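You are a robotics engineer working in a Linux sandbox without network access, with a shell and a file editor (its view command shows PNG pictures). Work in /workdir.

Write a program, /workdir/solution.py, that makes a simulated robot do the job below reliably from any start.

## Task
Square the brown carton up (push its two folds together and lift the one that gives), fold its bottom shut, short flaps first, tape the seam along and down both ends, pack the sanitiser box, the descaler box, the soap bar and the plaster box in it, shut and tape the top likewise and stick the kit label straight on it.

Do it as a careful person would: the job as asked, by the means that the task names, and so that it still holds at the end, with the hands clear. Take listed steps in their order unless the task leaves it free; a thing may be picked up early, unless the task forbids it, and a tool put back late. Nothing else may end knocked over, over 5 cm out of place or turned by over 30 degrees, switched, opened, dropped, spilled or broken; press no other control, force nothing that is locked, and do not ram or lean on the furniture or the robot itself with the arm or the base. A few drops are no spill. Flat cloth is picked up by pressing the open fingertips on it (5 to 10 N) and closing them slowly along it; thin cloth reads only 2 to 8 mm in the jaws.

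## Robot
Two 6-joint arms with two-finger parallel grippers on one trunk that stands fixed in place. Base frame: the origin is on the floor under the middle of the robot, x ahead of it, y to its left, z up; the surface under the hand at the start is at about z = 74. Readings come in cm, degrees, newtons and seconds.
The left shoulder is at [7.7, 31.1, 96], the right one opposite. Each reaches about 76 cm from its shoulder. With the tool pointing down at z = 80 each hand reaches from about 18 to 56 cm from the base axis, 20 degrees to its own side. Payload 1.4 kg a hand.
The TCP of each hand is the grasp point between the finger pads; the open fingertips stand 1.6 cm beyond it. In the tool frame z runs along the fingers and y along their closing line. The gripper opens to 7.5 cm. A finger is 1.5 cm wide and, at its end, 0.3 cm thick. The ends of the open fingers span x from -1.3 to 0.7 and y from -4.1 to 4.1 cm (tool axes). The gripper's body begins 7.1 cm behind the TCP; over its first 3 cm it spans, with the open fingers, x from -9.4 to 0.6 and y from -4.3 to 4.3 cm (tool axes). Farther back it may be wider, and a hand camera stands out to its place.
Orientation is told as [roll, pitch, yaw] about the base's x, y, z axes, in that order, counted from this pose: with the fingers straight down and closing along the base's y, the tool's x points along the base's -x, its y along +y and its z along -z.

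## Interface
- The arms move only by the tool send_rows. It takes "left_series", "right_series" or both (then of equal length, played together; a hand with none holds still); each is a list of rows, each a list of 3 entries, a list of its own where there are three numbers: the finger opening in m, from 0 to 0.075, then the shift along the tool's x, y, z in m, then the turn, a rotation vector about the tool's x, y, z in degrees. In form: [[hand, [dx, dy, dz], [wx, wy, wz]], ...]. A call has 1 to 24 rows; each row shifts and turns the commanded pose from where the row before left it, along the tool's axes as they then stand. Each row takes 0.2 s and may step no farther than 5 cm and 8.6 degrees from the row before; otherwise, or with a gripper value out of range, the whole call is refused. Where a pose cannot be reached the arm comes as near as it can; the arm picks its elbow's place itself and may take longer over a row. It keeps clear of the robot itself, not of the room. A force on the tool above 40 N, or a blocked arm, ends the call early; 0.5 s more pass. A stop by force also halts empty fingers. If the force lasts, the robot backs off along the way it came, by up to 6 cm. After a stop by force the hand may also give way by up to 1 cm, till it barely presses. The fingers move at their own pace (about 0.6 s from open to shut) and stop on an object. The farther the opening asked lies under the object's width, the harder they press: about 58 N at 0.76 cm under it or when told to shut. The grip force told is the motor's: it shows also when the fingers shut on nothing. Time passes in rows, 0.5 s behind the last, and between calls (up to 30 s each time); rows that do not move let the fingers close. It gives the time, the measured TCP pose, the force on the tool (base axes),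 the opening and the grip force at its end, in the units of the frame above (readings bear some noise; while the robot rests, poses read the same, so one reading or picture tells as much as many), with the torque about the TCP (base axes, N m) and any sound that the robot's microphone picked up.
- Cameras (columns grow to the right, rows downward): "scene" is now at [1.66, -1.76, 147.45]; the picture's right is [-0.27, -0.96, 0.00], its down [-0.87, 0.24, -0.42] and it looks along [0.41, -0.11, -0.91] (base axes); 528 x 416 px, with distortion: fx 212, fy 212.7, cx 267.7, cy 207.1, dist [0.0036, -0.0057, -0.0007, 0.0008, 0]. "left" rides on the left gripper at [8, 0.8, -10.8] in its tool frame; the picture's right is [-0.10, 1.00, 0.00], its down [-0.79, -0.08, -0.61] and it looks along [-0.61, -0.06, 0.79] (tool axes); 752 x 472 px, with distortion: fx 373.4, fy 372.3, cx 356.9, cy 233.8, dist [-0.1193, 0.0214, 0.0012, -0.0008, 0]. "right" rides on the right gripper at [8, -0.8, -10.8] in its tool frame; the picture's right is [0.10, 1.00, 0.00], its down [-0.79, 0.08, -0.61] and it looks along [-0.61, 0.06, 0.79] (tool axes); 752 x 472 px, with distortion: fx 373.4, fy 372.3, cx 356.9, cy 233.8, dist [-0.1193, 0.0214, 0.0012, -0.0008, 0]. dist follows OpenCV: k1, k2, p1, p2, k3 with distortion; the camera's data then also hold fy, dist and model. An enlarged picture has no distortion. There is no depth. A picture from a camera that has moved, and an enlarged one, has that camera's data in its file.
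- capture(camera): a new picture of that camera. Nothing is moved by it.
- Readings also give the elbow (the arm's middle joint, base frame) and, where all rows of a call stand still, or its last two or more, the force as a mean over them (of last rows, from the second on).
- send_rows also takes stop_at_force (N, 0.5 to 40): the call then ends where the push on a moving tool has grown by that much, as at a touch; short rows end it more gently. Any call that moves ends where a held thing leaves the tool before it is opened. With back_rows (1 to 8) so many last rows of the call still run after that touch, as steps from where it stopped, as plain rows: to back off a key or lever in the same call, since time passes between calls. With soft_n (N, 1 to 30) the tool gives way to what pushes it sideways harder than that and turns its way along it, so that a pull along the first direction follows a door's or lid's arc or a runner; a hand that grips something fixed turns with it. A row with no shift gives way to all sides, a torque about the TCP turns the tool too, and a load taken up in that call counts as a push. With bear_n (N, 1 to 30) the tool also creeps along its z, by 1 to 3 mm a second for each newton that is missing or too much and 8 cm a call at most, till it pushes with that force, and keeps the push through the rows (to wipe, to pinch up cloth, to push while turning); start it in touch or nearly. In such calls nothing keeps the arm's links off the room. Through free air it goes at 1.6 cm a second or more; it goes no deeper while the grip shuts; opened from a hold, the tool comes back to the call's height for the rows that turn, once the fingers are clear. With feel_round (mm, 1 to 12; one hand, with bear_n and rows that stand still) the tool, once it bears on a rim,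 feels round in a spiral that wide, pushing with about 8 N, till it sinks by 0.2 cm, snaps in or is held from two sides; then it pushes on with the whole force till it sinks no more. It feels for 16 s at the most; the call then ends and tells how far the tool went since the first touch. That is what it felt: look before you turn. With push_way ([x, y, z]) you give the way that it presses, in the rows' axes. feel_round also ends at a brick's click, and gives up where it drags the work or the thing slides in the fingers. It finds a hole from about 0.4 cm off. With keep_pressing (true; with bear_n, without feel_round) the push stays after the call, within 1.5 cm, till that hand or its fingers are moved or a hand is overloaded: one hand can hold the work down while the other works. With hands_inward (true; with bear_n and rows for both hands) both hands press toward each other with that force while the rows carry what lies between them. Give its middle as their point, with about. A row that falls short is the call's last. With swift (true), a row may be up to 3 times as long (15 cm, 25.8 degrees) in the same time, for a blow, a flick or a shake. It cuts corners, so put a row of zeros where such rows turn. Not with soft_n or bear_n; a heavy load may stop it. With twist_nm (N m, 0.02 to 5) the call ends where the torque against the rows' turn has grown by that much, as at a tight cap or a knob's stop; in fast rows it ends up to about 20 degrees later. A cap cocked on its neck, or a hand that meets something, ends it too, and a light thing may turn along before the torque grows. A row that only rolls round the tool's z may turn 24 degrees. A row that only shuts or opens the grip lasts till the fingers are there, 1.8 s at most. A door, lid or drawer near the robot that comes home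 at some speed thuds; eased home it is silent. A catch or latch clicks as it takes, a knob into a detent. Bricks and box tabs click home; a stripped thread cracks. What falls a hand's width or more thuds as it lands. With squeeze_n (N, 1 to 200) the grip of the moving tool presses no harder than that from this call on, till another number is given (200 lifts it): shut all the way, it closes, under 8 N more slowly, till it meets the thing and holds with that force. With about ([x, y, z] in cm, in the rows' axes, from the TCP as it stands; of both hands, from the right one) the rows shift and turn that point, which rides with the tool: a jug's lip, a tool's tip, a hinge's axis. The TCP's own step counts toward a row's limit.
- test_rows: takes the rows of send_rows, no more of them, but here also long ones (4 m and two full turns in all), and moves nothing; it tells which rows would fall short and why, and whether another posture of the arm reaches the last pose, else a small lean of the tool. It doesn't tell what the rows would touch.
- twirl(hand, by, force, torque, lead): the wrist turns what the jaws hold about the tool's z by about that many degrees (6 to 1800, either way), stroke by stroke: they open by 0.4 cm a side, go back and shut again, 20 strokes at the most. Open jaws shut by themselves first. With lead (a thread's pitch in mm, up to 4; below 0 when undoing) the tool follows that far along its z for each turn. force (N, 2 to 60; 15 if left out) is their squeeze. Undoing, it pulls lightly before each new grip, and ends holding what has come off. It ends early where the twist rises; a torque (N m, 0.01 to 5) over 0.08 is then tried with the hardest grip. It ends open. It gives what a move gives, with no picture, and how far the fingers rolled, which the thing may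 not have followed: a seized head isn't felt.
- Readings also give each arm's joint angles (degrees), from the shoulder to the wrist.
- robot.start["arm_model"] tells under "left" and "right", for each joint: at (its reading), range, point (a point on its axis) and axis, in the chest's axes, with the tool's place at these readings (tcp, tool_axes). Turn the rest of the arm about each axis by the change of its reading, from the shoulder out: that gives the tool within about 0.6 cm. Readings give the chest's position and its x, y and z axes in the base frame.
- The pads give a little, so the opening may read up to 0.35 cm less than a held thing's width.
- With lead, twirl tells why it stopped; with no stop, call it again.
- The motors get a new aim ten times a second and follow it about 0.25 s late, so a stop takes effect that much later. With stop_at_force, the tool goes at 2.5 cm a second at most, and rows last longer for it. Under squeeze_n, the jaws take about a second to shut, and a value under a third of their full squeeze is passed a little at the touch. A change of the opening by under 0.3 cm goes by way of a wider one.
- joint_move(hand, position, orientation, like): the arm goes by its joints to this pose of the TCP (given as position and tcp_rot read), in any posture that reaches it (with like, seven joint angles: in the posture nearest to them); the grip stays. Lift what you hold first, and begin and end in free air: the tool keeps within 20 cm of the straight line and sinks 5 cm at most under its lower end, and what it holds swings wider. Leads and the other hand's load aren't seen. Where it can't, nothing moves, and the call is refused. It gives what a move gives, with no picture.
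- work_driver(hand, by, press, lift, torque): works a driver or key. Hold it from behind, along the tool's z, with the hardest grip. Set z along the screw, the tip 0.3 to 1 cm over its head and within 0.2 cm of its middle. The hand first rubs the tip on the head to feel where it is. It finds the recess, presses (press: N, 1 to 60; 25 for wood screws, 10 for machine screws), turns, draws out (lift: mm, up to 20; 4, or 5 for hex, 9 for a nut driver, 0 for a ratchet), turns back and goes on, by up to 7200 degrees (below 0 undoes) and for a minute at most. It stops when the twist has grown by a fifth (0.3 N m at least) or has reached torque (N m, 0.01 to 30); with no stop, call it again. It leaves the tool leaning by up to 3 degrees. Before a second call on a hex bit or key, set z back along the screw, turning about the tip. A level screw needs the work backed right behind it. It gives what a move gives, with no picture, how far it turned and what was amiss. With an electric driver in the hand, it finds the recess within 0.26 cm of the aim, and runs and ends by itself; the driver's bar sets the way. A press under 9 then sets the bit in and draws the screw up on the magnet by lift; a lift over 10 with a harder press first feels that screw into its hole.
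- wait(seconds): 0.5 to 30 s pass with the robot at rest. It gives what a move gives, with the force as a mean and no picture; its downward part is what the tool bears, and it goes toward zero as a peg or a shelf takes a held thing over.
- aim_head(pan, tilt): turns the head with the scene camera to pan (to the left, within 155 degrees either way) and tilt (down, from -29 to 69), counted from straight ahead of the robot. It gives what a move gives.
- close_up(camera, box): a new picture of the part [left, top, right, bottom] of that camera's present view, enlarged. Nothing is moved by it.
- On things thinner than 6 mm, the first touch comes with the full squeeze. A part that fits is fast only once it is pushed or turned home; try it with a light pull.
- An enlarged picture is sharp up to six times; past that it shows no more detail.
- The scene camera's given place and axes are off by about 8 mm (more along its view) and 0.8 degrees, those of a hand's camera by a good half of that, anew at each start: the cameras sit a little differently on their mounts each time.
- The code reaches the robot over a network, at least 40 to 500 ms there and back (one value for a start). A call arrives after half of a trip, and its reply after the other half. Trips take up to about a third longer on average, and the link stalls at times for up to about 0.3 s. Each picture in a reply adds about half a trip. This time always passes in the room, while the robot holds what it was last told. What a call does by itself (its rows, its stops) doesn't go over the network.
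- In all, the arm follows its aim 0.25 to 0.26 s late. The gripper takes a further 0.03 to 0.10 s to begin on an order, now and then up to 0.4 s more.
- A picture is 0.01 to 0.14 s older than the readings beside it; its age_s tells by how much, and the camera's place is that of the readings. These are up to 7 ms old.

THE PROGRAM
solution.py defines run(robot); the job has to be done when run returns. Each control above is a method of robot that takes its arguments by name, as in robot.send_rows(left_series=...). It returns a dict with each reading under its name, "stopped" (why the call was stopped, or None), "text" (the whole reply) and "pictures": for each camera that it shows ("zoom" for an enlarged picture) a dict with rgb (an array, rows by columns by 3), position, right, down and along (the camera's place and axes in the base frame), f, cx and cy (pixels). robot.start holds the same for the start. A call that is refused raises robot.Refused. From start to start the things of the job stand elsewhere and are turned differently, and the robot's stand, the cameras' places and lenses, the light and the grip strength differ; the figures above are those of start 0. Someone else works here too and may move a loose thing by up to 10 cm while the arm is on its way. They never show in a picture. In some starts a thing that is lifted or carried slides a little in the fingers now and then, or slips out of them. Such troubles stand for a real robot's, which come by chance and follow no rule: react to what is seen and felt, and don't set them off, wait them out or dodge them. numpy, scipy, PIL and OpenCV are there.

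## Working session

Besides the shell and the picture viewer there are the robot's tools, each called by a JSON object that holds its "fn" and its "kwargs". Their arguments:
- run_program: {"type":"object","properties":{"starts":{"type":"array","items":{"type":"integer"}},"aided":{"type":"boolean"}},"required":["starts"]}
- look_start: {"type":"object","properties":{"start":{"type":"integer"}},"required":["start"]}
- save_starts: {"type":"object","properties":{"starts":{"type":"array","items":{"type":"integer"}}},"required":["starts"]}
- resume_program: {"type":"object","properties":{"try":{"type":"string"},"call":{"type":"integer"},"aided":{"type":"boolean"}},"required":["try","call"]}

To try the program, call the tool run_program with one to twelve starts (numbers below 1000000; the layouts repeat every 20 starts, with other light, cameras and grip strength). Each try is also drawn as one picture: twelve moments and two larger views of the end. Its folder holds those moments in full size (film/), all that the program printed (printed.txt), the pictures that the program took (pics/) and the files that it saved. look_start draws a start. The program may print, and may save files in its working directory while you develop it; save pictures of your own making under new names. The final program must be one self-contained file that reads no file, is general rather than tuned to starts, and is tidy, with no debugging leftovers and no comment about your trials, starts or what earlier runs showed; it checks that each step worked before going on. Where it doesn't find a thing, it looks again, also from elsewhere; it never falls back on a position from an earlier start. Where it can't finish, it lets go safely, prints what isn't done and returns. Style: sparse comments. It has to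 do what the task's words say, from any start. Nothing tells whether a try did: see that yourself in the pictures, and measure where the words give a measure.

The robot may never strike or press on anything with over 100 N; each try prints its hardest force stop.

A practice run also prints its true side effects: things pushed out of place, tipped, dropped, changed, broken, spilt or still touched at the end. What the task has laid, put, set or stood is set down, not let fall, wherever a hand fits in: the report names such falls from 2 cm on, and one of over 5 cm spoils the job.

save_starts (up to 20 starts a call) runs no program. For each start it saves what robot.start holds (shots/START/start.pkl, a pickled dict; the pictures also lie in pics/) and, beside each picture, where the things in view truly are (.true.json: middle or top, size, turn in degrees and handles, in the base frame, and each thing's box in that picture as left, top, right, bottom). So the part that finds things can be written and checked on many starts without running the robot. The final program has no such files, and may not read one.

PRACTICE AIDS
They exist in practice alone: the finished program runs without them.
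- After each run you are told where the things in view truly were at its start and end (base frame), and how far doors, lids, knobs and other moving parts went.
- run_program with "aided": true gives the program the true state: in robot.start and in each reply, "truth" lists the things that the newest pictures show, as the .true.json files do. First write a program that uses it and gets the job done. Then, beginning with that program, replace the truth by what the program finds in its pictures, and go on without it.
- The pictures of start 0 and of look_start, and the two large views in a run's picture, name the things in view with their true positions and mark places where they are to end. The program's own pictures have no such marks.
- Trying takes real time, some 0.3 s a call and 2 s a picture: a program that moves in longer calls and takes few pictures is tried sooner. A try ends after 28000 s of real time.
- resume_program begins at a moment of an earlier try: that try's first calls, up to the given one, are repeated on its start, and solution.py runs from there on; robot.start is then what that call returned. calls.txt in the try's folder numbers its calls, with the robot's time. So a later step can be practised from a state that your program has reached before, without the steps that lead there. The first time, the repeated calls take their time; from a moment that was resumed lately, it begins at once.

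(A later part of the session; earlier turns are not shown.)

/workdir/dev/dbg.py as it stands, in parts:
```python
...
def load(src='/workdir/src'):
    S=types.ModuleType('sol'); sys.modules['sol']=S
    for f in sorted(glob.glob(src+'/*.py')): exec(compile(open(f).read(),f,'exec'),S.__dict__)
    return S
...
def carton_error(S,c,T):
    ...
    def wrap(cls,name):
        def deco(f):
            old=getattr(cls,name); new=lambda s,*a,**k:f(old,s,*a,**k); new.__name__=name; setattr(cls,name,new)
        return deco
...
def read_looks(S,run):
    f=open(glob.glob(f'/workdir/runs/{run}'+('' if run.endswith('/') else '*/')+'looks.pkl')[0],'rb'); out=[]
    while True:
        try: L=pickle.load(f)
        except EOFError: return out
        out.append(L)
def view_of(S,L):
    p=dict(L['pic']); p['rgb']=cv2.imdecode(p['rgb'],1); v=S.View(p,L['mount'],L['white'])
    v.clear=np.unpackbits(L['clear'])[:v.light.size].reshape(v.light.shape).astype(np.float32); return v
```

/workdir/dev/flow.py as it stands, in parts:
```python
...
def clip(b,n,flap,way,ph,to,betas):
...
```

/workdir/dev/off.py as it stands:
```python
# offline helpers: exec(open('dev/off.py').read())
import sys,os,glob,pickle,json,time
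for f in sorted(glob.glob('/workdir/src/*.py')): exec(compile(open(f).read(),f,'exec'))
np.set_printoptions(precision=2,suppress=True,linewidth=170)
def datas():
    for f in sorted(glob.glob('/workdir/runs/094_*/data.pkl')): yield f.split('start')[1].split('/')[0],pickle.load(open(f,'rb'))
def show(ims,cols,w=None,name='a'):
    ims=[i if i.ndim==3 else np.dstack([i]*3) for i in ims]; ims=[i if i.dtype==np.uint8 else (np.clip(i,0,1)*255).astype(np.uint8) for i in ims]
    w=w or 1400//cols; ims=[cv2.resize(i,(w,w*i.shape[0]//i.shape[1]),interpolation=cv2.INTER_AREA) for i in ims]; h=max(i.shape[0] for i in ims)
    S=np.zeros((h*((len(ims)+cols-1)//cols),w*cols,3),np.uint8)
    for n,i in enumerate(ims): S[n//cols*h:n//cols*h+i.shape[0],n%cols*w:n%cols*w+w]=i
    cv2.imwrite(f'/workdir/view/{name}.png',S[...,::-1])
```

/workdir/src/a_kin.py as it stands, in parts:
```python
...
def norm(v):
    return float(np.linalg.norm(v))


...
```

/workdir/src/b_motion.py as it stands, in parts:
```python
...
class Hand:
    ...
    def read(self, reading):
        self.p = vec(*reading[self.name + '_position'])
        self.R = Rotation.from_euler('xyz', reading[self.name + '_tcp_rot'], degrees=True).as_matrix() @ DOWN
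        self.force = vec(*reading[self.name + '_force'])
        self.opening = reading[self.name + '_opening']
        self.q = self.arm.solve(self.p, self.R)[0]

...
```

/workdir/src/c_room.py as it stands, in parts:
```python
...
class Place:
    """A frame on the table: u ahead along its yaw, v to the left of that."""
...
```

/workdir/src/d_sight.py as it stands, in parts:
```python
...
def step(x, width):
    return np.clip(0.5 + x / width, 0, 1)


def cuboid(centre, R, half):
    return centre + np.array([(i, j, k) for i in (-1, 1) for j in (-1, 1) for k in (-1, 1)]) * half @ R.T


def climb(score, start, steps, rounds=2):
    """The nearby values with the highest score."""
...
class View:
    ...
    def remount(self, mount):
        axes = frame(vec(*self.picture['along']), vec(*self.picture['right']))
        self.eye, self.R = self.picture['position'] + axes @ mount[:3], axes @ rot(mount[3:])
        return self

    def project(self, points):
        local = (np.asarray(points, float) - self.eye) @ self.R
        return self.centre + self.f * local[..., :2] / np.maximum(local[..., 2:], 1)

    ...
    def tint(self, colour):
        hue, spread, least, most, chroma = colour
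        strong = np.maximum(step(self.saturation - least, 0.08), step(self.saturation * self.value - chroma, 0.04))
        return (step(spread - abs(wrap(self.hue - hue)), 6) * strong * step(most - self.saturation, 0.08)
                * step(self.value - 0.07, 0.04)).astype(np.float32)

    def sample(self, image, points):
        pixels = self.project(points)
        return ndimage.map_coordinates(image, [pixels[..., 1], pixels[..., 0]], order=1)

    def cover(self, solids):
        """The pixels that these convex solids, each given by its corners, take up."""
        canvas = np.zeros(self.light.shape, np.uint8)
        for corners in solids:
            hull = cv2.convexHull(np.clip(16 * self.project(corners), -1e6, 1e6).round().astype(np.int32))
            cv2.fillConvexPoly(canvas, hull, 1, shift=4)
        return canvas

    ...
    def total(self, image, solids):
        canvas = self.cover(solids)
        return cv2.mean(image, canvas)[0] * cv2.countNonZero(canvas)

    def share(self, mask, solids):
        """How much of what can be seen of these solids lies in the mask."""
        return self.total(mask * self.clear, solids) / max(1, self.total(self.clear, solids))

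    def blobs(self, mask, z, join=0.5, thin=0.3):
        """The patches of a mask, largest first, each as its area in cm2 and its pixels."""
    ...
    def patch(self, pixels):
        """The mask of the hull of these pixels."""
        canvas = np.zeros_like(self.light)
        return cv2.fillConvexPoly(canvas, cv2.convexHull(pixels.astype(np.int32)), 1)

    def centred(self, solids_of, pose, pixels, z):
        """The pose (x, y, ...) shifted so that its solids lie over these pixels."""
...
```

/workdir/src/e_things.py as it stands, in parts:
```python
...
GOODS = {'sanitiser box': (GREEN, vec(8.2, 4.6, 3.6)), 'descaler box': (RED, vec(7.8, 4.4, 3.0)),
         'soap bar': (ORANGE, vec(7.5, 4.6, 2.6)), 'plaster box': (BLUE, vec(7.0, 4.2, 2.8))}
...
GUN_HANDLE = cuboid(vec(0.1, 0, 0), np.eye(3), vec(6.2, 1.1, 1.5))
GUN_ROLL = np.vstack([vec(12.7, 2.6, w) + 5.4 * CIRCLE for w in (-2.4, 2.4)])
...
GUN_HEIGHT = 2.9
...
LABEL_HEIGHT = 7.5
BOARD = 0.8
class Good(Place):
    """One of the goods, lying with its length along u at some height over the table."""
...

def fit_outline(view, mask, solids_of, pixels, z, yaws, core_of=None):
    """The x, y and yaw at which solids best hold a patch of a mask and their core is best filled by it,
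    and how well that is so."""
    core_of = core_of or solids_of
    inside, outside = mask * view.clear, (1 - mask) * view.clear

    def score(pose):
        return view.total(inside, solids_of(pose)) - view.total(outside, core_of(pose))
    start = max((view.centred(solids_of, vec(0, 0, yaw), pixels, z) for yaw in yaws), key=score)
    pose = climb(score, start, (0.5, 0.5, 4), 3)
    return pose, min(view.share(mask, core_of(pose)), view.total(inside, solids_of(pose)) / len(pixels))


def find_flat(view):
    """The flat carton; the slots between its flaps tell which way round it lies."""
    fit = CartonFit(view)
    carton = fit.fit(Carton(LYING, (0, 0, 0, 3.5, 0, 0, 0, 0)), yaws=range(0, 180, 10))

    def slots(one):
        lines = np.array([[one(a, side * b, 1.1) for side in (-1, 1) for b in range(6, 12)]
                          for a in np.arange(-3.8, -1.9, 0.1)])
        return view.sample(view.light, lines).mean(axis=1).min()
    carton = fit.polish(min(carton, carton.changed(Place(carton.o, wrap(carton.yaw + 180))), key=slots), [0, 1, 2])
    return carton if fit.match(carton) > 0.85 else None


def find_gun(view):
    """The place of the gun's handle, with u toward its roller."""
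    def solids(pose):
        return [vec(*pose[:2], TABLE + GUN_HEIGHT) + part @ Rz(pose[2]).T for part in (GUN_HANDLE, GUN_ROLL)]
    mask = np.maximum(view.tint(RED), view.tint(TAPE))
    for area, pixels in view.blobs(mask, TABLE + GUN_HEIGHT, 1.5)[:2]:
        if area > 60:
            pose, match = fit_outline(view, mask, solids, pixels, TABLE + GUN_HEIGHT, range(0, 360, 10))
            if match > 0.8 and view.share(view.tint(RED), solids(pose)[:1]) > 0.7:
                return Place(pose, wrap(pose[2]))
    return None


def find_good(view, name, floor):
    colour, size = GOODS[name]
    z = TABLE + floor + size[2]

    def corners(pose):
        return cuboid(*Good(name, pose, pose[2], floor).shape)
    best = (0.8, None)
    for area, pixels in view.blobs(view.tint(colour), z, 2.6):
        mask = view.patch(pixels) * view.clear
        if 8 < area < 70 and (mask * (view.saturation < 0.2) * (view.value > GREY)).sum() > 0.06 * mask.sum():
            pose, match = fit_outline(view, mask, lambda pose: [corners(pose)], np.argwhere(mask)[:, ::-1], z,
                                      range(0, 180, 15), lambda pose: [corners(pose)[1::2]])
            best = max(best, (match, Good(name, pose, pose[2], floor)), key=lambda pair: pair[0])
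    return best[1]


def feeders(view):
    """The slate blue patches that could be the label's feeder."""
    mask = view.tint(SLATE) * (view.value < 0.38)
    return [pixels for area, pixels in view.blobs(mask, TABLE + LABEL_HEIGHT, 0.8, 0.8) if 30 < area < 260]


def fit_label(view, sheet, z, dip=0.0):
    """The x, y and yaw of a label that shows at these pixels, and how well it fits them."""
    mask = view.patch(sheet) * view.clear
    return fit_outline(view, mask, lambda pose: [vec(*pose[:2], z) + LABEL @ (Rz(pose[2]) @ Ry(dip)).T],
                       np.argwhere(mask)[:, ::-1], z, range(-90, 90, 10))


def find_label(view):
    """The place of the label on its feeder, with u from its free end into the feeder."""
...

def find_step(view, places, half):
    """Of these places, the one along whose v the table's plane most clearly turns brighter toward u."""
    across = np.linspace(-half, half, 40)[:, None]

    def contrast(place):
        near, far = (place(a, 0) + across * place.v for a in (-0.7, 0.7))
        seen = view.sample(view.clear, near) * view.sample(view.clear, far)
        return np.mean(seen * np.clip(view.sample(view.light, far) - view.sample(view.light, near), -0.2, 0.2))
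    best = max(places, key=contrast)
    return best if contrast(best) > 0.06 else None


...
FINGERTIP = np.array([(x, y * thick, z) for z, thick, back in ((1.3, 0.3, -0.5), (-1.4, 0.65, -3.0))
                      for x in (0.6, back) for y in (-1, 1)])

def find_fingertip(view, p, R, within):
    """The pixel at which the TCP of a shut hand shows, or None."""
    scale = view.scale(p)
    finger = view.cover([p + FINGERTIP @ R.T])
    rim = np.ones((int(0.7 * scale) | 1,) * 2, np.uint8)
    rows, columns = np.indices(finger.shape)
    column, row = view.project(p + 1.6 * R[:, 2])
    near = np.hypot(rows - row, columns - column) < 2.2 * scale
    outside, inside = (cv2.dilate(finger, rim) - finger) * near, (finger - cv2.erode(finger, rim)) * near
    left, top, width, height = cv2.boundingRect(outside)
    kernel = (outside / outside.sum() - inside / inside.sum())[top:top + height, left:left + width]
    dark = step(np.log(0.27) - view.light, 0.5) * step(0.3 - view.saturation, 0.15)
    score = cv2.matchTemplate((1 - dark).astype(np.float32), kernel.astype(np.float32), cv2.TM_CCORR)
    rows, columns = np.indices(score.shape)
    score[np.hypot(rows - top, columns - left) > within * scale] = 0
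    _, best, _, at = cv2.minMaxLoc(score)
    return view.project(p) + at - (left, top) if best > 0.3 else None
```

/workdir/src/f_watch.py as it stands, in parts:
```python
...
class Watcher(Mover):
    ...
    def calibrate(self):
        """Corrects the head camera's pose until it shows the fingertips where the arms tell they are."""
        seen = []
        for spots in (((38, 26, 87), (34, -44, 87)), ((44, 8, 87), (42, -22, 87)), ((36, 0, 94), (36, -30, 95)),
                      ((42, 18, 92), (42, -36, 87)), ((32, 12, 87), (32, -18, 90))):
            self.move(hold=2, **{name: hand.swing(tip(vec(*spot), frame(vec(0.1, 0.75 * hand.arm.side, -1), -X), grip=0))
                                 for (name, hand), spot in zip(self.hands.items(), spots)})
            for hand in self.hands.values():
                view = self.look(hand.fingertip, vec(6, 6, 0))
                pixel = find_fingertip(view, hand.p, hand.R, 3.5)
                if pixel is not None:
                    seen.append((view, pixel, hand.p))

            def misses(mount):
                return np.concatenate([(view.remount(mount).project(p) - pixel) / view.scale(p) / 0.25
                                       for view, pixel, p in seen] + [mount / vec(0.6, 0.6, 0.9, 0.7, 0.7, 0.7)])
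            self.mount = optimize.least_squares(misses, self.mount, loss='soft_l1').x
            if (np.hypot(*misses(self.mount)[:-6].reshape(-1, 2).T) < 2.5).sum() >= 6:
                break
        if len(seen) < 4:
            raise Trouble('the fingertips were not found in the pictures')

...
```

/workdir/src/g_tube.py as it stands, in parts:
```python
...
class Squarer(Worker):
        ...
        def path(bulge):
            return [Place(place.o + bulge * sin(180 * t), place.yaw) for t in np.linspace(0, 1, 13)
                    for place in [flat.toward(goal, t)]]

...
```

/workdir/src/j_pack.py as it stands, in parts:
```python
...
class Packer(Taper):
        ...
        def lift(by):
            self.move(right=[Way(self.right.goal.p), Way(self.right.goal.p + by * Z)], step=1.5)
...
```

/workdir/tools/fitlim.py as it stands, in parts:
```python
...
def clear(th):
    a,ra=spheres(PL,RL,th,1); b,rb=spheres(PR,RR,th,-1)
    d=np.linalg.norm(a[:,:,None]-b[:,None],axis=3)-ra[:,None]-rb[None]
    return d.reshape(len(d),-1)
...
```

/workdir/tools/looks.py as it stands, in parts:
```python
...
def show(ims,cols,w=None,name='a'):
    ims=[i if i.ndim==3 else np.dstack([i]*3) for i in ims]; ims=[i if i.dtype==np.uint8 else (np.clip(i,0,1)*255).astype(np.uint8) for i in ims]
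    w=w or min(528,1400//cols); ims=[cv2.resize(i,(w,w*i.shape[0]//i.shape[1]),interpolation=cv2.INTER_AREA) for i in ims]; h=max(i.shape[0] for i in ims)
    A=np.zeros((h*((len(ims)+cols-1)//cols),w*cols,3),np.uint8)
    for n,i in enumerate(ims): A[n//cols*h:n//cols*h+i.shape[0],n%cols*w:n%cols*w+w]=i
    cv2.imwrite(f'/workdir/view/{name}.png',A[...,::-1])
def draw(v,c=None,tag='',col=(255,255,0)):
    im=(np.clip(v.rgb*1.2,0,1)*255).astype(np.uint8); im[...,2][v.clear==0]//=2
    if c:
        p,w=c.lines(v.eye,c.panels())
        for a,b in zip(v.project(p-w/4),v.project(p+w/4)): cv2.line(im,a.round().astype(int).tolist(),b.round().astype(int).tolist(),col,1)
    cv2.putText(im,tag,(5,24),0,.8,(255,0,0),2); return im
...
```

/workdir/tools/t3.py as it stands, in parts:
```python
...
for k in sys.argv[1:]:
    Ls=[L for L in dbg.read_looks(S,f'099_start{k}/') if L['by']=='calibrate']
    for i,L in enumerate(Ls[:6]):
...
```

View /workdir/view/a.png

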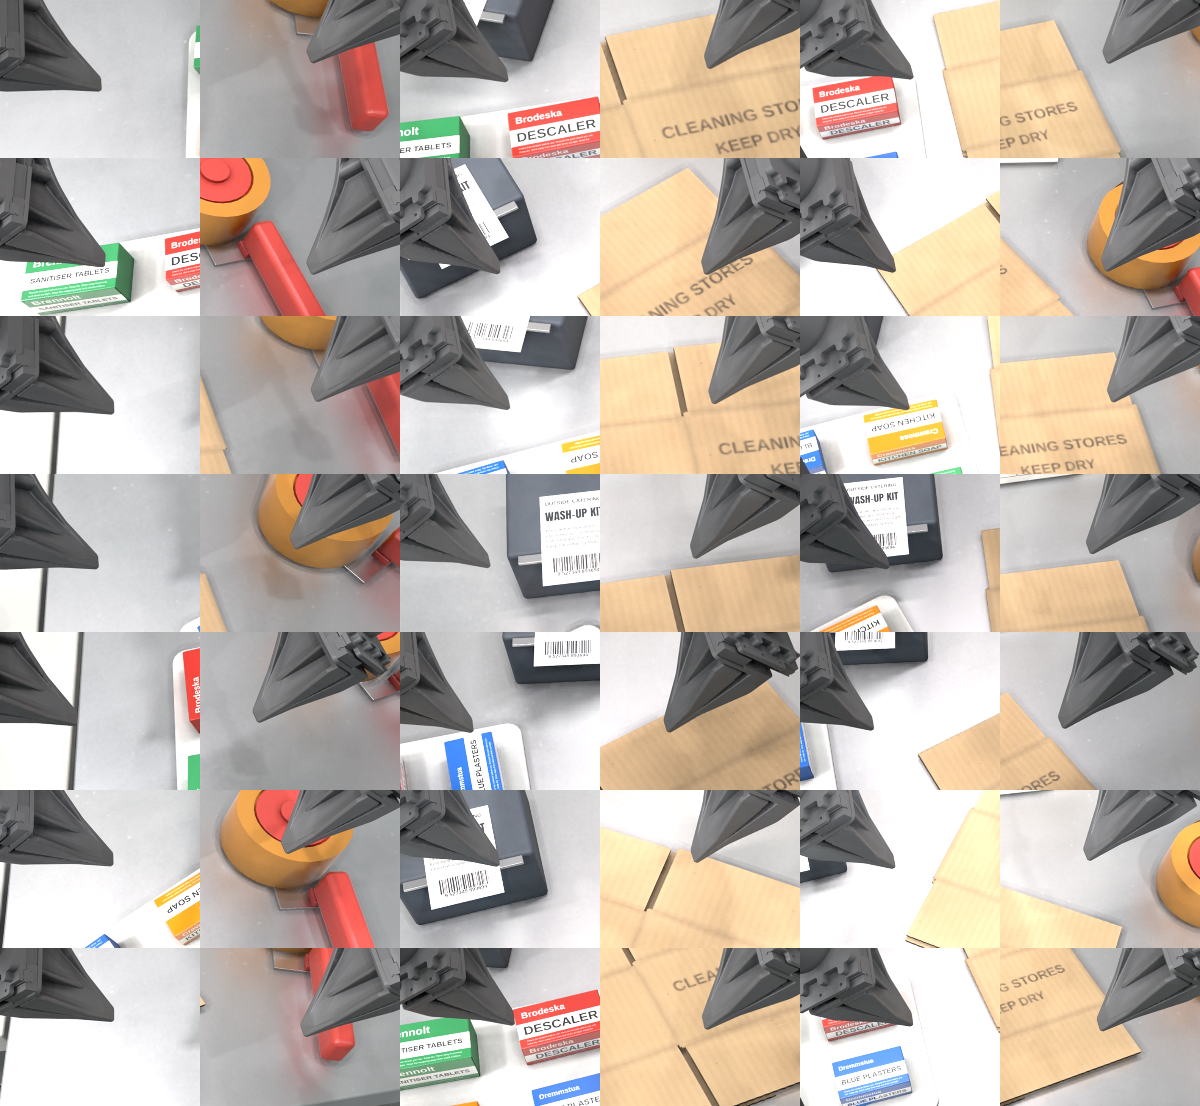

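```bash
cd /workdir && python - <<'E'
import re
s=open('src/e_things.py').read()
i=s.index('def find_fingertip')
s=s[:i]+'''def find_fingertip(view, p, R, within):
    """The pixel at which the TCP of a shut hand shows, or None; both edges of its dark grey tip must stand out."""
    scale, apex = view.scale(p), view.project(p + 1.3 * R[:, 2])
    finger = view.cover([p + FINGERTIP @ R.T])
    rim = np.ones((int(0.6 * scale) | 1,) * 2, np.uint8)
    offsets = np.dstack(np.indices(finger.shape)[::-1]) - apex
    near = np.linalg.norm(offsets, axis=2) < 2 * scale
    outside, inside = (cv2.dilate(finger, rim) - finger) * near, (finger - cv2.erode(finger, rim)) * near
    left, top, width, height = cv2.boundingRect(outside)
    way = offsets[inside > 0].mean(axis=0)
    side = offsets @ vec(-way[1], way[0]) > 0
    tone = np.minimum(view.light, np.log(0.55)) + np.clip(2 * view.saturation - 0.3, 0, 0.5)
    score = 1.0
    for half in side, ~side:
        kernel = sum(sign * (part * half) / (part * half).sum() for sign, part in ((1, outside), (-1, inside)))
        contrast = cv2.matchTemplate(tone.astype(np.float32),
                                     kernel[top:top + height, left:left + width].astype(np.float32), cv2.TM_CCORR)
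        score = score * np.sqrt(np.maximum(contrast, 0))
    rows, columns = np.indices(score.shape)
    score[np.hypot(rows - top, columns - left) > within * scale] = 0
    _, best, _, at = cv2.minMaxLoc(score)
    return view.project(p) + at - (left, top) if best > 0.2 else None
'''
open('src/e_things.py','w').write(s)
E
cat > /tmp/c2.py <<'E'
import sys,glob; sys.path.insert(0,'/workdir/tools'); from looks import *
ims=[]
for d in sorted(glob.glob('/workdir/runs/099_start*')):
    Ls=[L for L in dbg.read_looks(S,d.split('/')[-1]+'/') if L['by']=='calibrate']; seen=[]; row=[]
    for i,L in enumerate(Ls[:6]):
        v=dbg.view_of(S,L); v.clear[:]=1; p,R,_=L['hands'][HANDS[i%2]]; q=find_fingertip(v,p,R,3.5); im=draw(v,None,f'{d[-2:]}:{i}')
        if q is not None:
            cv2.polylines(im,[cv2.convexHull((v.project(p+FINGERTIP@R.T)+q-v.project(p)).astype(np.int32))],True,(255,255,0),3); seen.append((v,q,p))
        ims.append(im)
    def misses(m): return np.concatenate([(v.remount(m).project(p)-q)/v.scale(p)/.25 for v,q,p in seen]+[m/vec(.6,.6,.9,.7,.7,.7)])
    m=optimize.least_squares(misses,np.zeros(6),loss='soft_l1').x
    print(d[-7:],len(Ls),m,(np.hypot(*misses(m)[:-6].reshape(-1,2).T)*.25).round(2).tolist())
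show(ims,10,140)
E
python /tmp/c2.py
```

```text
Traceback (most recent call last):
  File "/tmp/c2.py", line 6, in <module>
    v=dbg.view_of(S,L); v.clear[:]=1; p,R,_=L['hands'][HANDS[i%2]]; q=find_fingertip(v,p,R,3.5); im=draw(v,None,f'{d[-2:]}:{i}')
                                                                      ~~~~~~~~~~~~~~^^^^^^^^^^^
  File "/workdir/src/e_things.py", line 292, in find_fingertip
    kernel = sum(sign * (part * half) / (part * half).sum() for sign, part in ((1, outside), (-1, inside)))
  File "/workdir/src/e_things.py", line 292, in <genexpr>
    kernel = sum(sign * (part * half) / (part * half).sum() for sign, part in ((1, outside), (-1, inside)))
                 ~~~~~^~~~~~~~~~~~~~~
OverflowError: Python integer -1 out of bounds for uint8
```

```bash
cd /workdir && sed -i 's/((1, outside), (-1, inside))/((1.0, outside), (-1.0, inside))/' src/e_things.py && python /tmp/c2.py
```

```text
_start0 8 [-0.7  0.2  1.  -0.2  0.   1.6] [0.66, 0.13, 0.12, 0.27, 0.35, 0.13]
start10 8 [ 0.  -0.8  0.7  1.3 -0.3 -0.7] [0.12, 0.14, 2.93, 0.01, 0.68, 0.05]
start13 10 [-0.2 -0.4  0.5  0.3 -0.5  0.6] [0.09, 0.04, 0.07, 0.19, 0.12, 0.02]
start16 6 [ 0.5 -0.2  0.4  0.1  0.   1.2] [0.19, 0.14, 0.18, 0.32, 0.59, 0.07]
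start17 6 [ 0.3 -0.3 -1.   0.6  1.6  0.2] [0.21, 0.4, 0.11, 0.43, 0.21, 0.11]
start18 10 [ 0.3  0.2 -1.2 -0.5  0.   0.9] [0.28, 0.28, 0.12, 0.42, 0.42, 0.08]
_start4 10 [-0.5  0.1 -0.5 -0.  -0.1 -0.9] [0.22, 0.25, 0.22, 0.12, 0.37, 0.23]
_start6 8 [ 0.2 -0.1 -0.2  0.3  0.3 -0.3] [0.64, 0.18, 0.94, 0.29, 0.68, 0.04]
_start7 8 [-0.1  0.2 -0.1 -0.2  0.8  0.6] [0.67, 0.17, 0.21, 0.06, 0.87, 0.17]
_start8 8 [ 0.   0.1 -0.7  0.2  1.2  0.6] [0.37, 0.05, 1.71, 0.05, 0.36, 0.24]
```

View /workdir/view/a.png

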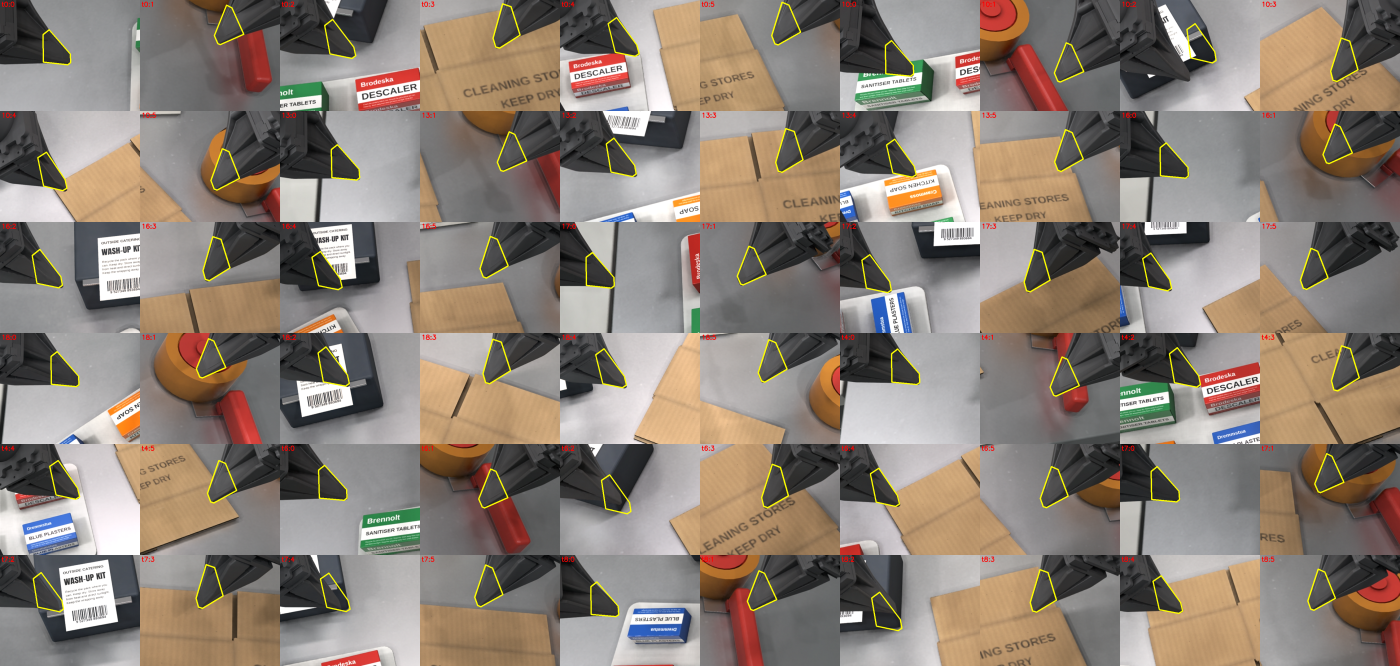

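```bash
cd /workdir && sed -i 's/((44, 8, 87), (42, -22, 87))/((36, 10, 87), (42, -22, 87))/; s/((32, 12, 87), (32, -18, 90))/((44, 8, 87), (32, -18, 90))/' src/f_watch.py && cat > /tmp/c3.py <<'E'
import sys,glob,pickle; sys.path.insert(0,'/workdir/tools'); from looks import *
ims=[]; M={}
for d in sorted(glob.glob('/workdir/runs/099_start*')):
    k=int(d.split('start')[1]); A=dbg.read_looks(S,d.split('/')[-1]+'/')
    Ls=[L for L in A if L['by']=='calibrate']; seen=[]
    for i,L in enumerate(Ls[:6]):
        v=dbg.view_of(S,L); v.clear[:]=1; p,R,_=L['hands'][HANDS[i%2]]; q=find_fingertip(v,p,R,3.5)
        if q is not None: seen.append((v,q,p))
    def misses(m): return np.concatenate([(v.remount(m).project(p)-q)/v.scale(p)/.25 for v,q,p in seen]+[m/vec(.6,.6,.9,.7,.7,.7)])
    m=M[k]=optimize.least_squares(misses,np.zeros(6),loss='soft_l1').x
    R=A[len(Ls):len(Ls)+3]; T={}
    for L in A: T|=L['T']
    pickle.dump(T,open(f'/workdir/dev/truth{k}.pkl','wb'))
    V=[dbg.view_of(S,dict(L,mount=m)) for L in R]
    c=find_flat(V[0]); g=find_gun(V[2]) or find_gun(V[0]); l=find_label(V[1]) or find_label(V[0]); q=find_good(V[1],'soap bar',BOARD)
    print(k,'flat',c and dbg.carton_error(S,c,T)[0][:2],'gun',g and (T['red tape gun']['handles'][0]-g.o)[:2],'label',l and (T['kit label']['centre']-l.o)[:2],'soap',q and (T['soap bar']['centre']-q.o)[:2], T['kit label']['centre'])
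    if not l: ims+=[draw(V[1],None,str(k)),V[1].tint(SLATE)*(V[1].value<.38)]
    if not g: ims+=[draw(V[2],None,str(k)),np.maximum(V[2].tint(RED),V[2].tint(TAPE))]
pickle.dump(M,open('/tmp/mounts.pkl','wb'))
show(ims,2,528)
E
python /tmp/c3.py
```

```text
0 flat [0.4 0.1] gun [ 0.4 -0.3] label [-0.6 -0.3] soap [-0.3 -0.5] [56.8, 11.8, 81.5]
10 flat [ 0.2 -0.2] gun [-0.7 -0.2] label [-0.1 -0.3] soap [ 0.1 -0.4] [53.1, 12.1, 81.5]
13 flat [ 0.2 -0.4] gun [-0.9  0.2] label [-0.7 -0.1] soap [-0.4 -0.1] [57.6, 8.3, 81.5]
16 flat [-0.1  0. ] gun [0.1 0.1] label [0.  0.3] soap [0.2 0.2] [48.3, 1.5, 81.5]
17 flat [-0.1  0.6] gun None label [-0.2  0.4] soap [ 0.2 -0.1] [56.4, -0.6, 81.5]
18 flat [-0.2 -0.1] gun [-0.1  0.5] label [-0.2  0.2] soap [0.  0.2] [48.4, 12.0, 81.5]
4 flat [ 0.4 -0.3] gun [-0.3 -0.5] label [-0.2 -0. ] soap [-0.2 -0.1] [60.7, 14.7, 81.5]
6 flat [-0.3 -0.2] gun [-0.8  0.6] label None soap [-0.1  0.1] [54.9, 15.2, 81.5]
7 flat [-0.1 -0.2] gun [-0.5  0.6] label [-0.3 -0.2] soap [ 0.  -0.3] [48.2, 5.0, 81.5]
8 flat [ 0.1 -0.3] gun [-0.4 -0.2] label [-0.1 -0.1] soap [0.1 0.1] [51.8, 15.1, 81.5]
```

View /workdir/view/a.png

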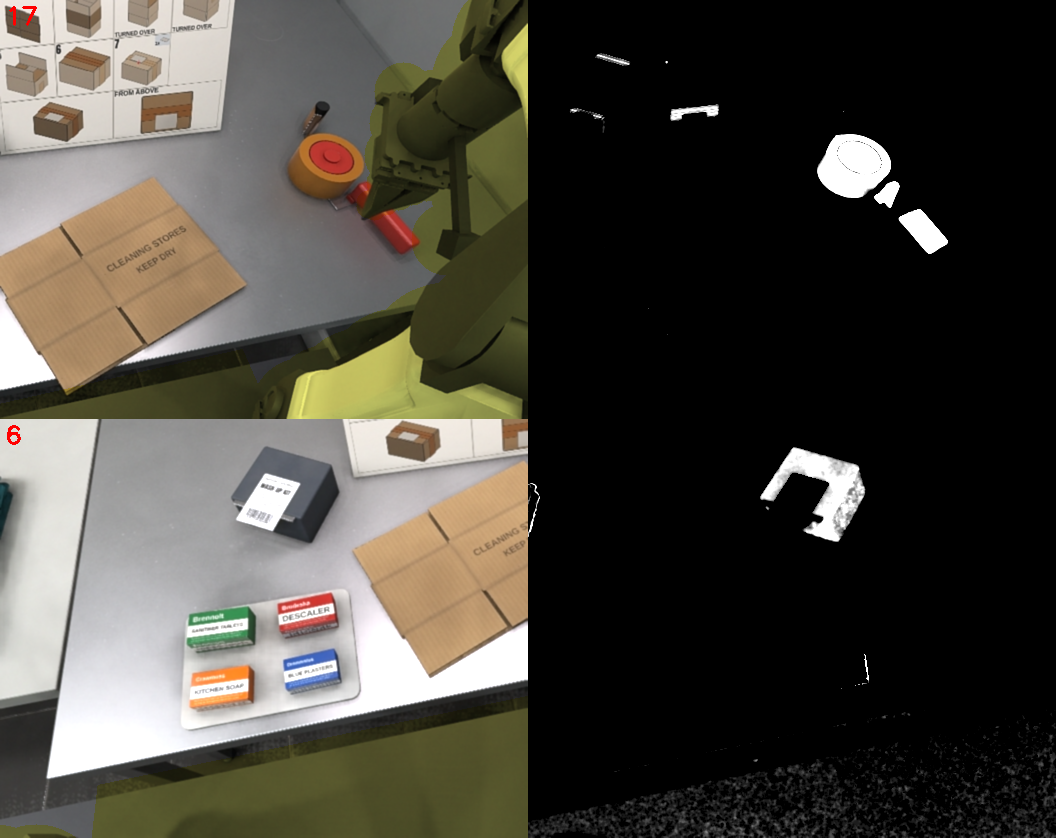

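```bash
cd /workdir && cat > /tmp/c4.py <<'E'
import sys,glob,pickle; sys.path.insert(0,'/workdir/tools'); from looks import *
M=pickle.load(open('/tmp/mounts.pkl','rb'))
def views(k):
    A=dbg.read_looks(S,f'099_start{k}/'); n=len([L for L in A if L['by']=='calibrate']); return [dbg.view_of(S,dict(L,mount=M[k])) for L in A[n:n+3]]
view=views(17)[2]
def solids(pose): return [vec(*pose[:2], TABLE + GUN_HEIGHT) + part @ Rz(pose[2]).T for part in (GUN_HANDLE, GUN_ROLL)]
mask = np.maximum(view.tint(RED), view.tint(TAPE))
for area, pixels in view.blobs(mask, TABLE + GUN_HEIGHT, 1.5)[:2]:
    pose, match = fit_outline(view, mask, solids, pixels, TABLE + GUN_HEIGHT, range(0, 360, 10)); print(area,pose,match,view.share(view.tint(RED), solids(pose)[:1]))
print(pickle.load(open('/workdir/dev/truth17.pkl','rb'))['red tape gun'])
view=views(6)[1]; z=TABLE+7.5
for pixels in feeders(view):
    feeder = view.patch(pixels)
    paper = step(view.light - np.percentile(view.light[feeder > 0], 95) + 0.22, 0.1) * (view.saturation < 0.2)
    near = cv2.dilate(feeder, np.ones((int(6 * view.scale(view.lift(pixels[0], z))),) * 2))
    print([(round(a),fit_label(view,s,z)) for a,s in view.blobs(paper*near,z,1.2,1.5)], np.percentile(view.light[feeder > 0], (80,95)))
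for k in M:
    view=views(k)[1]; T=pickle.load(open(f'/workdir/dev/truth{k}.pkl','rb')); t=T['kit label']; P=Place(t['centre'],t['yaw']+90)
    print(k,view.sample(view.light,np.array([P(a,b,7.5) for a,b in((-4.1,0),(4,0),(0,2.7),(-5.3,0),(-4,4),(-4,-4),(2,4.5))])).round(2).tolist(), round(P.yaw), T['red tape gun']['handles'][0], T['red tape gun']['yaw'])
E
python /tmp/c4.py
```

```text
121.32209586390805 [ 50.2 -78.5  88.3] 0.8835998792268318 0.1341819403013347
25.710994759378018 [ 47.4 -67.8 201. ] 0.7642910144119534 0.6120461504852861
{'name': 'red tape gun', 'centre': [45.4, -66.2, 76.9], 'size': [30.7, 12.5, 5.8], 'yaw': 9.0, 'tilt': 0, 'foot_top_z': [74.0, 79.8], 'handles': [[36.4, -69.4, 76.9]]}
[(32, (array([ 57.1,  14.2, -29. ]), 0.7402733964248159))] [-0.2  0.1]
0 [-0.15000000596046448, -0.25, -0.14000000059604645, -1.3200000524520874, -0.6700000166893005, -1.5499999523162842, -0.9800000190734863] -23 [37.5, -55.5, 76.9] -20.0
10 [0.11999999731779099, -0.05000000074505806, -0.07000000029802322, -1.9800000190734863, -1.7100000381469727, -1.7999999523162842, -0.9599999785423279] 21 [36.6, -48.3, 76.9] 1.0
13 [-0.49000000953674316, 0.05000000074505806, 0.019999999552965164, -1.2200000286102295, -0.7300000190734863, -1.5800000429153442, -0.949999988079071] -19 [36.8, -58.3, 76.9] -6.0
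16 [-0.03999999910593033, -0.05000000074505806, -0.27000001072883606, -1.7899999618530273, -1.6100000143051147, -1.7899999618530273, -1.0399999618530273] -5 [31.7, -62.7, 76.9] 23.0
17 [0.029999999329447746, -0.019999999552965164, -0.3700000047683716, -1.9199999570846558, -1.7400000095367432, -2.009999990463257, -1.1100000143051147] -8 [36.4, -69.4, 76.9] 9.0
18 [-0.019999999552965164, -0.07999999821186066, -0.15000000596046448, -1.7599999904632568, -1.6299999952316284, -1.7999999523162842, -1.0] 4 [28.7, -51.6, 76.9] -9.0
4 [-0.14000000059604645, -0.14000000059604645, -0.10999999940395355, -1.5700000524520874, -0.6700000166893005, -1.659999966621399, -0.9700000286102295] -14 [41.6, -55.5, 76.9] -19.0
6 [-0.12999999523162842, -0.11999999731779099, 0.029999999329447746, -0.7599999904632568, -0.6100000143051147, -1.6699999570846558, -1.0199999809265137] -30 [37.4, -52.8, 76.9] -4.0
7 [-0.019999999552965164, -0.1899999976158142, -0.14000000059604645, -1.899999976158142, -1.75, -1.809999942779541, -1.090000033378601] 0 [29.6, -59.2, 76.9] 0.0
8 [0.07000000029802322, -0.07999999821186066, 0.029999999329447746, -1.7400000095367432, -1.2200000286102295, -1.75, -0.9900000095367432] -7 [34.6, -48.4, 76.9] -17.0
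```

```bash
cd /workdir && python - <<'E'
s=open('src/e_things.py').read()
a=s.index('def fit_outline'); b=s.index('def find_flat')
s=s[:a]+'''def fit_outline(view, mask, solids_of, starts, core_of=None):
    """The x, y and yaw at which solids best hold a mask and their core is best filled by it."""
    inside, outside = mask * view.clear, (1 - mask) * view.clear

    def score(pose):
        return view.total(inside, solids_of(pose)) - view.total(outside, (core_of or solids_of)(pose))
    return climb(score, max(starts, key=score), (0.5, 0.5, 4), 3)


'''+s[b:]
a=s.index('def find_gun'); b=s.index('def find_step')
s=s[:a]+'''def find_gun(view):
    """The place of the gun's handle, with u toward its roller."""
    z, red, tape = TABLE + GUN_HEIGHT, view.tint(RED), view.tint(TAPE)

    def solids(pose):
        return [vec(*pose[:2], z) + part @ Rz(pose[2]).T for part in (GUN_HANDLE, GUN_ROLL)]
    for area, pixels in view.blobs(tape, z, 1.5)[:3]:
        if area > 30:
            roll = view.lift(np.argwhere(view.patch(pixels)).mean(axis=0)[::-1], z)
            starts = [np.r_[(roll - Rz(yaw) @ GUN_ROLL.mean(axis=0))[:2], yaw] for yaw in range(0, 360, 5)]
            pose = fit_outline(view, np.maximum(red, tape), solids, starts)
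            handle = solids(pose)[:1]
            if (view.share(np.maximum(red, tape), solids(pose)) > 0.8 and view.share(red, handle) > 0.6
                    and view.total(red, handle) > 12 * view.scale(roll) ** 2):
                return Place(pose, wrap(pose[2]))
    return None


def find_good(view, name, floor):
    colour, size = GOODS[name]
    z = TABLE + floor + size[2]

    def box(pose):
        return [cuboid(*Good(name, pose, pose[2], floor).shape)]

    def lid(pose):
        return [box(pose)[0][1::2]]
    best = (0.8, None)
    for area, pixels in view.blobs(view.tint(colour), z, 2.6):
        mask = view.patch(pixels) * view.clear
        if 8 < area < 70 and (mask * (view.saturation < 0.2) * (view.value > GREY)).sum() > 0.06 * mask.sum():
            starts = [view.centred(box, vec(0, 0, yaw), np.argwhere(mask)[:, ::-1], z) for yaw in range(0, 180, 15)]
            pose = fit_outline(view, mask, box, starts, lid)
            match = min(view.share(mask, lid(pose)), view.total(mask, box(pose)) / mask.sum())
            best = max(best, (match, Good(name, pose, pose[2], floor)), key=lambda pair: pair[0])
    return best[1]


def find_label(view):
    """The place of the label, with u from its free end into its slate blue feeder, against which three edges show."""
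    z, slate = TABLE + LABEL_HEIGHT, view.tint(SLATE) * (view.value < 0.45)
    sides = [([(a, 3 * side, 0) for a in np.linspace(-1.5, 4, 12)], side * Y) for side in (-1, 1)]
    sides.append(([(4.5, b, 0) for b in np.linspace(-2.5, 2.5, 12)], X))

    def across(image, pose, offset):
        points = np.array([np.array(points) + offset * out for points, out in sides])
        return view.sample(image, vec(*pose[:2], z) + points @ Rz(pose[2]).T)

    def contrast(pose, width=0.2):
        return (across(view.light, pose, -width) - across(view.light, pose, width)).mean()
    for area, pixels in view.blobs(slate, z, 0.8, 0.8):
        paper = np.argwhere(view.patch(pixels) * (view.value > 0.55))[:, ::-1]
        if 30 < area < 260 and len(paper):
            middle = view.lift(paper.mean(axis=0), z)
            starts = [np.r_[(middle - back * Rz(yaw) @ X)[:2], yaw] for yaw in range(-180, 180, 10) for back in (0, 1, 2)]
            pose = climb(contrast, max(starts, key=lambda pose: contrast(pose, 0.8)), (0.4, 0.4, 4), 3)
            if across(slate, pose, 0.8).mean(axis=1).min() > 0.5 and across(view.value, pose, -0.4).mean(axis=1).min() > 0.55:
                return Place(pose, wrap(pose[2]))
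    return None


'''+s[b:]
open('src/e_things.py','w').write(s)
E
cat tools/t1.py | head -30; cat > /tmp/c5.py <<'E'
import sys,glob,pickle; sys.path.insert(0,'/workdir/tools'); from looks import *
M=pickle.load(open('/tmp/mounts.pkl','rb'))
for k in M:
    A=dbg.read_looks(S,f'099_start{k}/'); n=len([L for L in A if L['by']=='calibrate']); V=[dbg.view_of(S,dict(L,mount=M[k])) for L in A[n:n+3]]; T=pickle.load(open(f'/workdir/dev/truth{k}.pkl','rb'))
    e=lambda f,t,o=0:f and np.r_[(np.array(t.get('handles',[t['centre']])[0])-f.o)[:2],wrap(t['yaw']+o-f.yaw,180)]
    print(k,'gun',*[e(find_gun(v),T['red tape gun']) for v in V],'label',*[e(find_label(v),T['kit label'],90) for v in V],'goods',[bool(find_good(V[1],g,BOARD)) for g in GOODS].count(True))
E
python /tmp/c5.py
```

```text
exec(open('/workdir/dev/off.py').read())
def truth(k,D):
    T={}
    for f in glob.glob(f'/workdir/shots/{k}/pics/*.true.json'):
        for t in json.load(open(f))['things']: T[t['name'].replace('brown carton','').strip() or 'C']=t
    return T|D['truth']
PLATE=[cuboid(vec(0,0,86),np.eye(3),vec(16.5,31,3.5))]
OUT={}
ims=[]
for k,D in datas():
    T=truth(k,D); w=white_of(D['scene']['rgb']); t0=time.time(); obs=[]
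    def V(key): v=View(D[key],white=w); v.hide(PLATE); return v
    v=V('table'); c=find_flat(v); c2=find_flat(V('flat')); tc=vec(*T['C']['centre'])+7.17*Rz(T['C']['yaw'])@X; obs.append((V('flat'),c2.o+Z,vec(*tc[:2],75)))
    line=f"{k:>2} flat {wrap(c.yaw-T['C']['yaw']):.1f} {wrap(c2.yaw-T['C']['yaw']):.1f}"
    g=find_gun(v); g2=find_gun(V('gun')); obs.append((V('gun'),g2(9,2,2.9),Place(T['red tape gun']['handles'][0],T['red tape gun']['yaw'])(9,2,2.9)))
    l2=find_label(V('label')); obs.append((V('label'),l2(0,0,7.5),vec(*T['kit label']['centre']))); line+=f" feeders {len(feeders(v))} lab {l2.yaw-T['kit label']['yaw']-90:.1f}"
    for n in GOODS:
        for key in 'table','board':
            b=find_good(V(key),n,74.8); line+=' -' if b is None else f" {wrap(bearing(b.R[:,0])-T[n]['yaw'],180):.0f}"
        b=b or find_good(v,n,74.8)
        if b: obs.append((V(key),b.centre,vec(*T[n]['centre'])))
    px=[(u,u.project(seen),true) for u,seen,true in obs]
    def res(m): return np.r_[np.concatenate([(u.remount(m).lift(p,t[2])-t)[:2] for u,p,t in px])/.15,m/vec(.6,.6,.9,.6,.6,.6)]
    m=optimize.least_squares(res,np.zeros(6),loss='soft_l1').x; OUT[k]=m
    v.remount(m); v.hide([cuboid(c.middle,c.R,vec(20,15,1))]+[cuboid(o[2],np.eye(3),vec(6,6,2)) for o in obs[3:]]+[cuboid(g(9,2,3),g.R,vec(18,9,4))])
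    e=find_edge(v,c.o); p=find_leaflet(v)
    print(line,'res',(res(m)[:-6]*1.5).round().astype(int),'edge',e and (e.o[0],e.yaw),'leaf',p and (p.o[:2].round(),p.yaw)); line='   tips'
    for n,p_,R,pic in D['tips'][:4]+D['tips'][5:6]:
        u=View(pic,m,w); q=find_fingertip(u,p_,R,3); line+=' -' if q is None else f' {n[0]}{(u.lift(q,p_[2])-p_)[:2].round(1)}'
        if k in('3','14','19'):
0 gun [ 0.2 -0.2  1. ] None [ 0.4 -0.3  0.6] label None [-0.3 -0.3  0.7] None goods 4
10 gun [-0.6 -0.2 -0.7] None [-0.6 -0.2 -0.6] label [ 0.2 -0.3  0.7] [ 0.1 -0.3  0.4] None goods 4
13 gun [-0.8  0.2  1.4] None [-0.8  0.2  0.7] label [-0.3 -0.2 -0.1] [-0.4 -0.1 -0.2] None goods 4
16 gun [0.  0.1 0.2] None [0.1 0.1 0.5] label [0.2 0.2 0.3] [0.2 0.3 0.8] None goods 4
17 gun [0.6 0.8 0.7] None [ 0.5  0.9 -0.1] label [0.2 0.3 0.1] [0.2 0.3 0.7] None goods 4
18 gun [-0.2  0.5  0.6] None [-0.1  0.6  1.1] label [0.1 0.2 0.9] [0.1 0.2 0.7] None goods 4
4 gun [-0.3 -0.4  1.6] None [-0.3 -0.5  1.6] label [-0.1 -0.1  0.2] [-0.1 -0.1  0.2] None goods 4
6 gun [-1.   0.6  0.8] None [-0.8  0.5  0.6] label [-0.7  0.1  0.5] [-0.7  0.1  0.5] None goods 4
7 gun [-0.6  0.7  0.4] None [-0.5  0.8 -0.5] label [-0.  -0.2 -0.1] [-0.1 -0.2  0.1] None goods 4
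8 gun [-0.7 -0.2  0.4] None [-0.5 -0.2  1.1] label [ 0.1 -0.1  0.1] [ 0.1 -0.1  0.3] None goods 4
```

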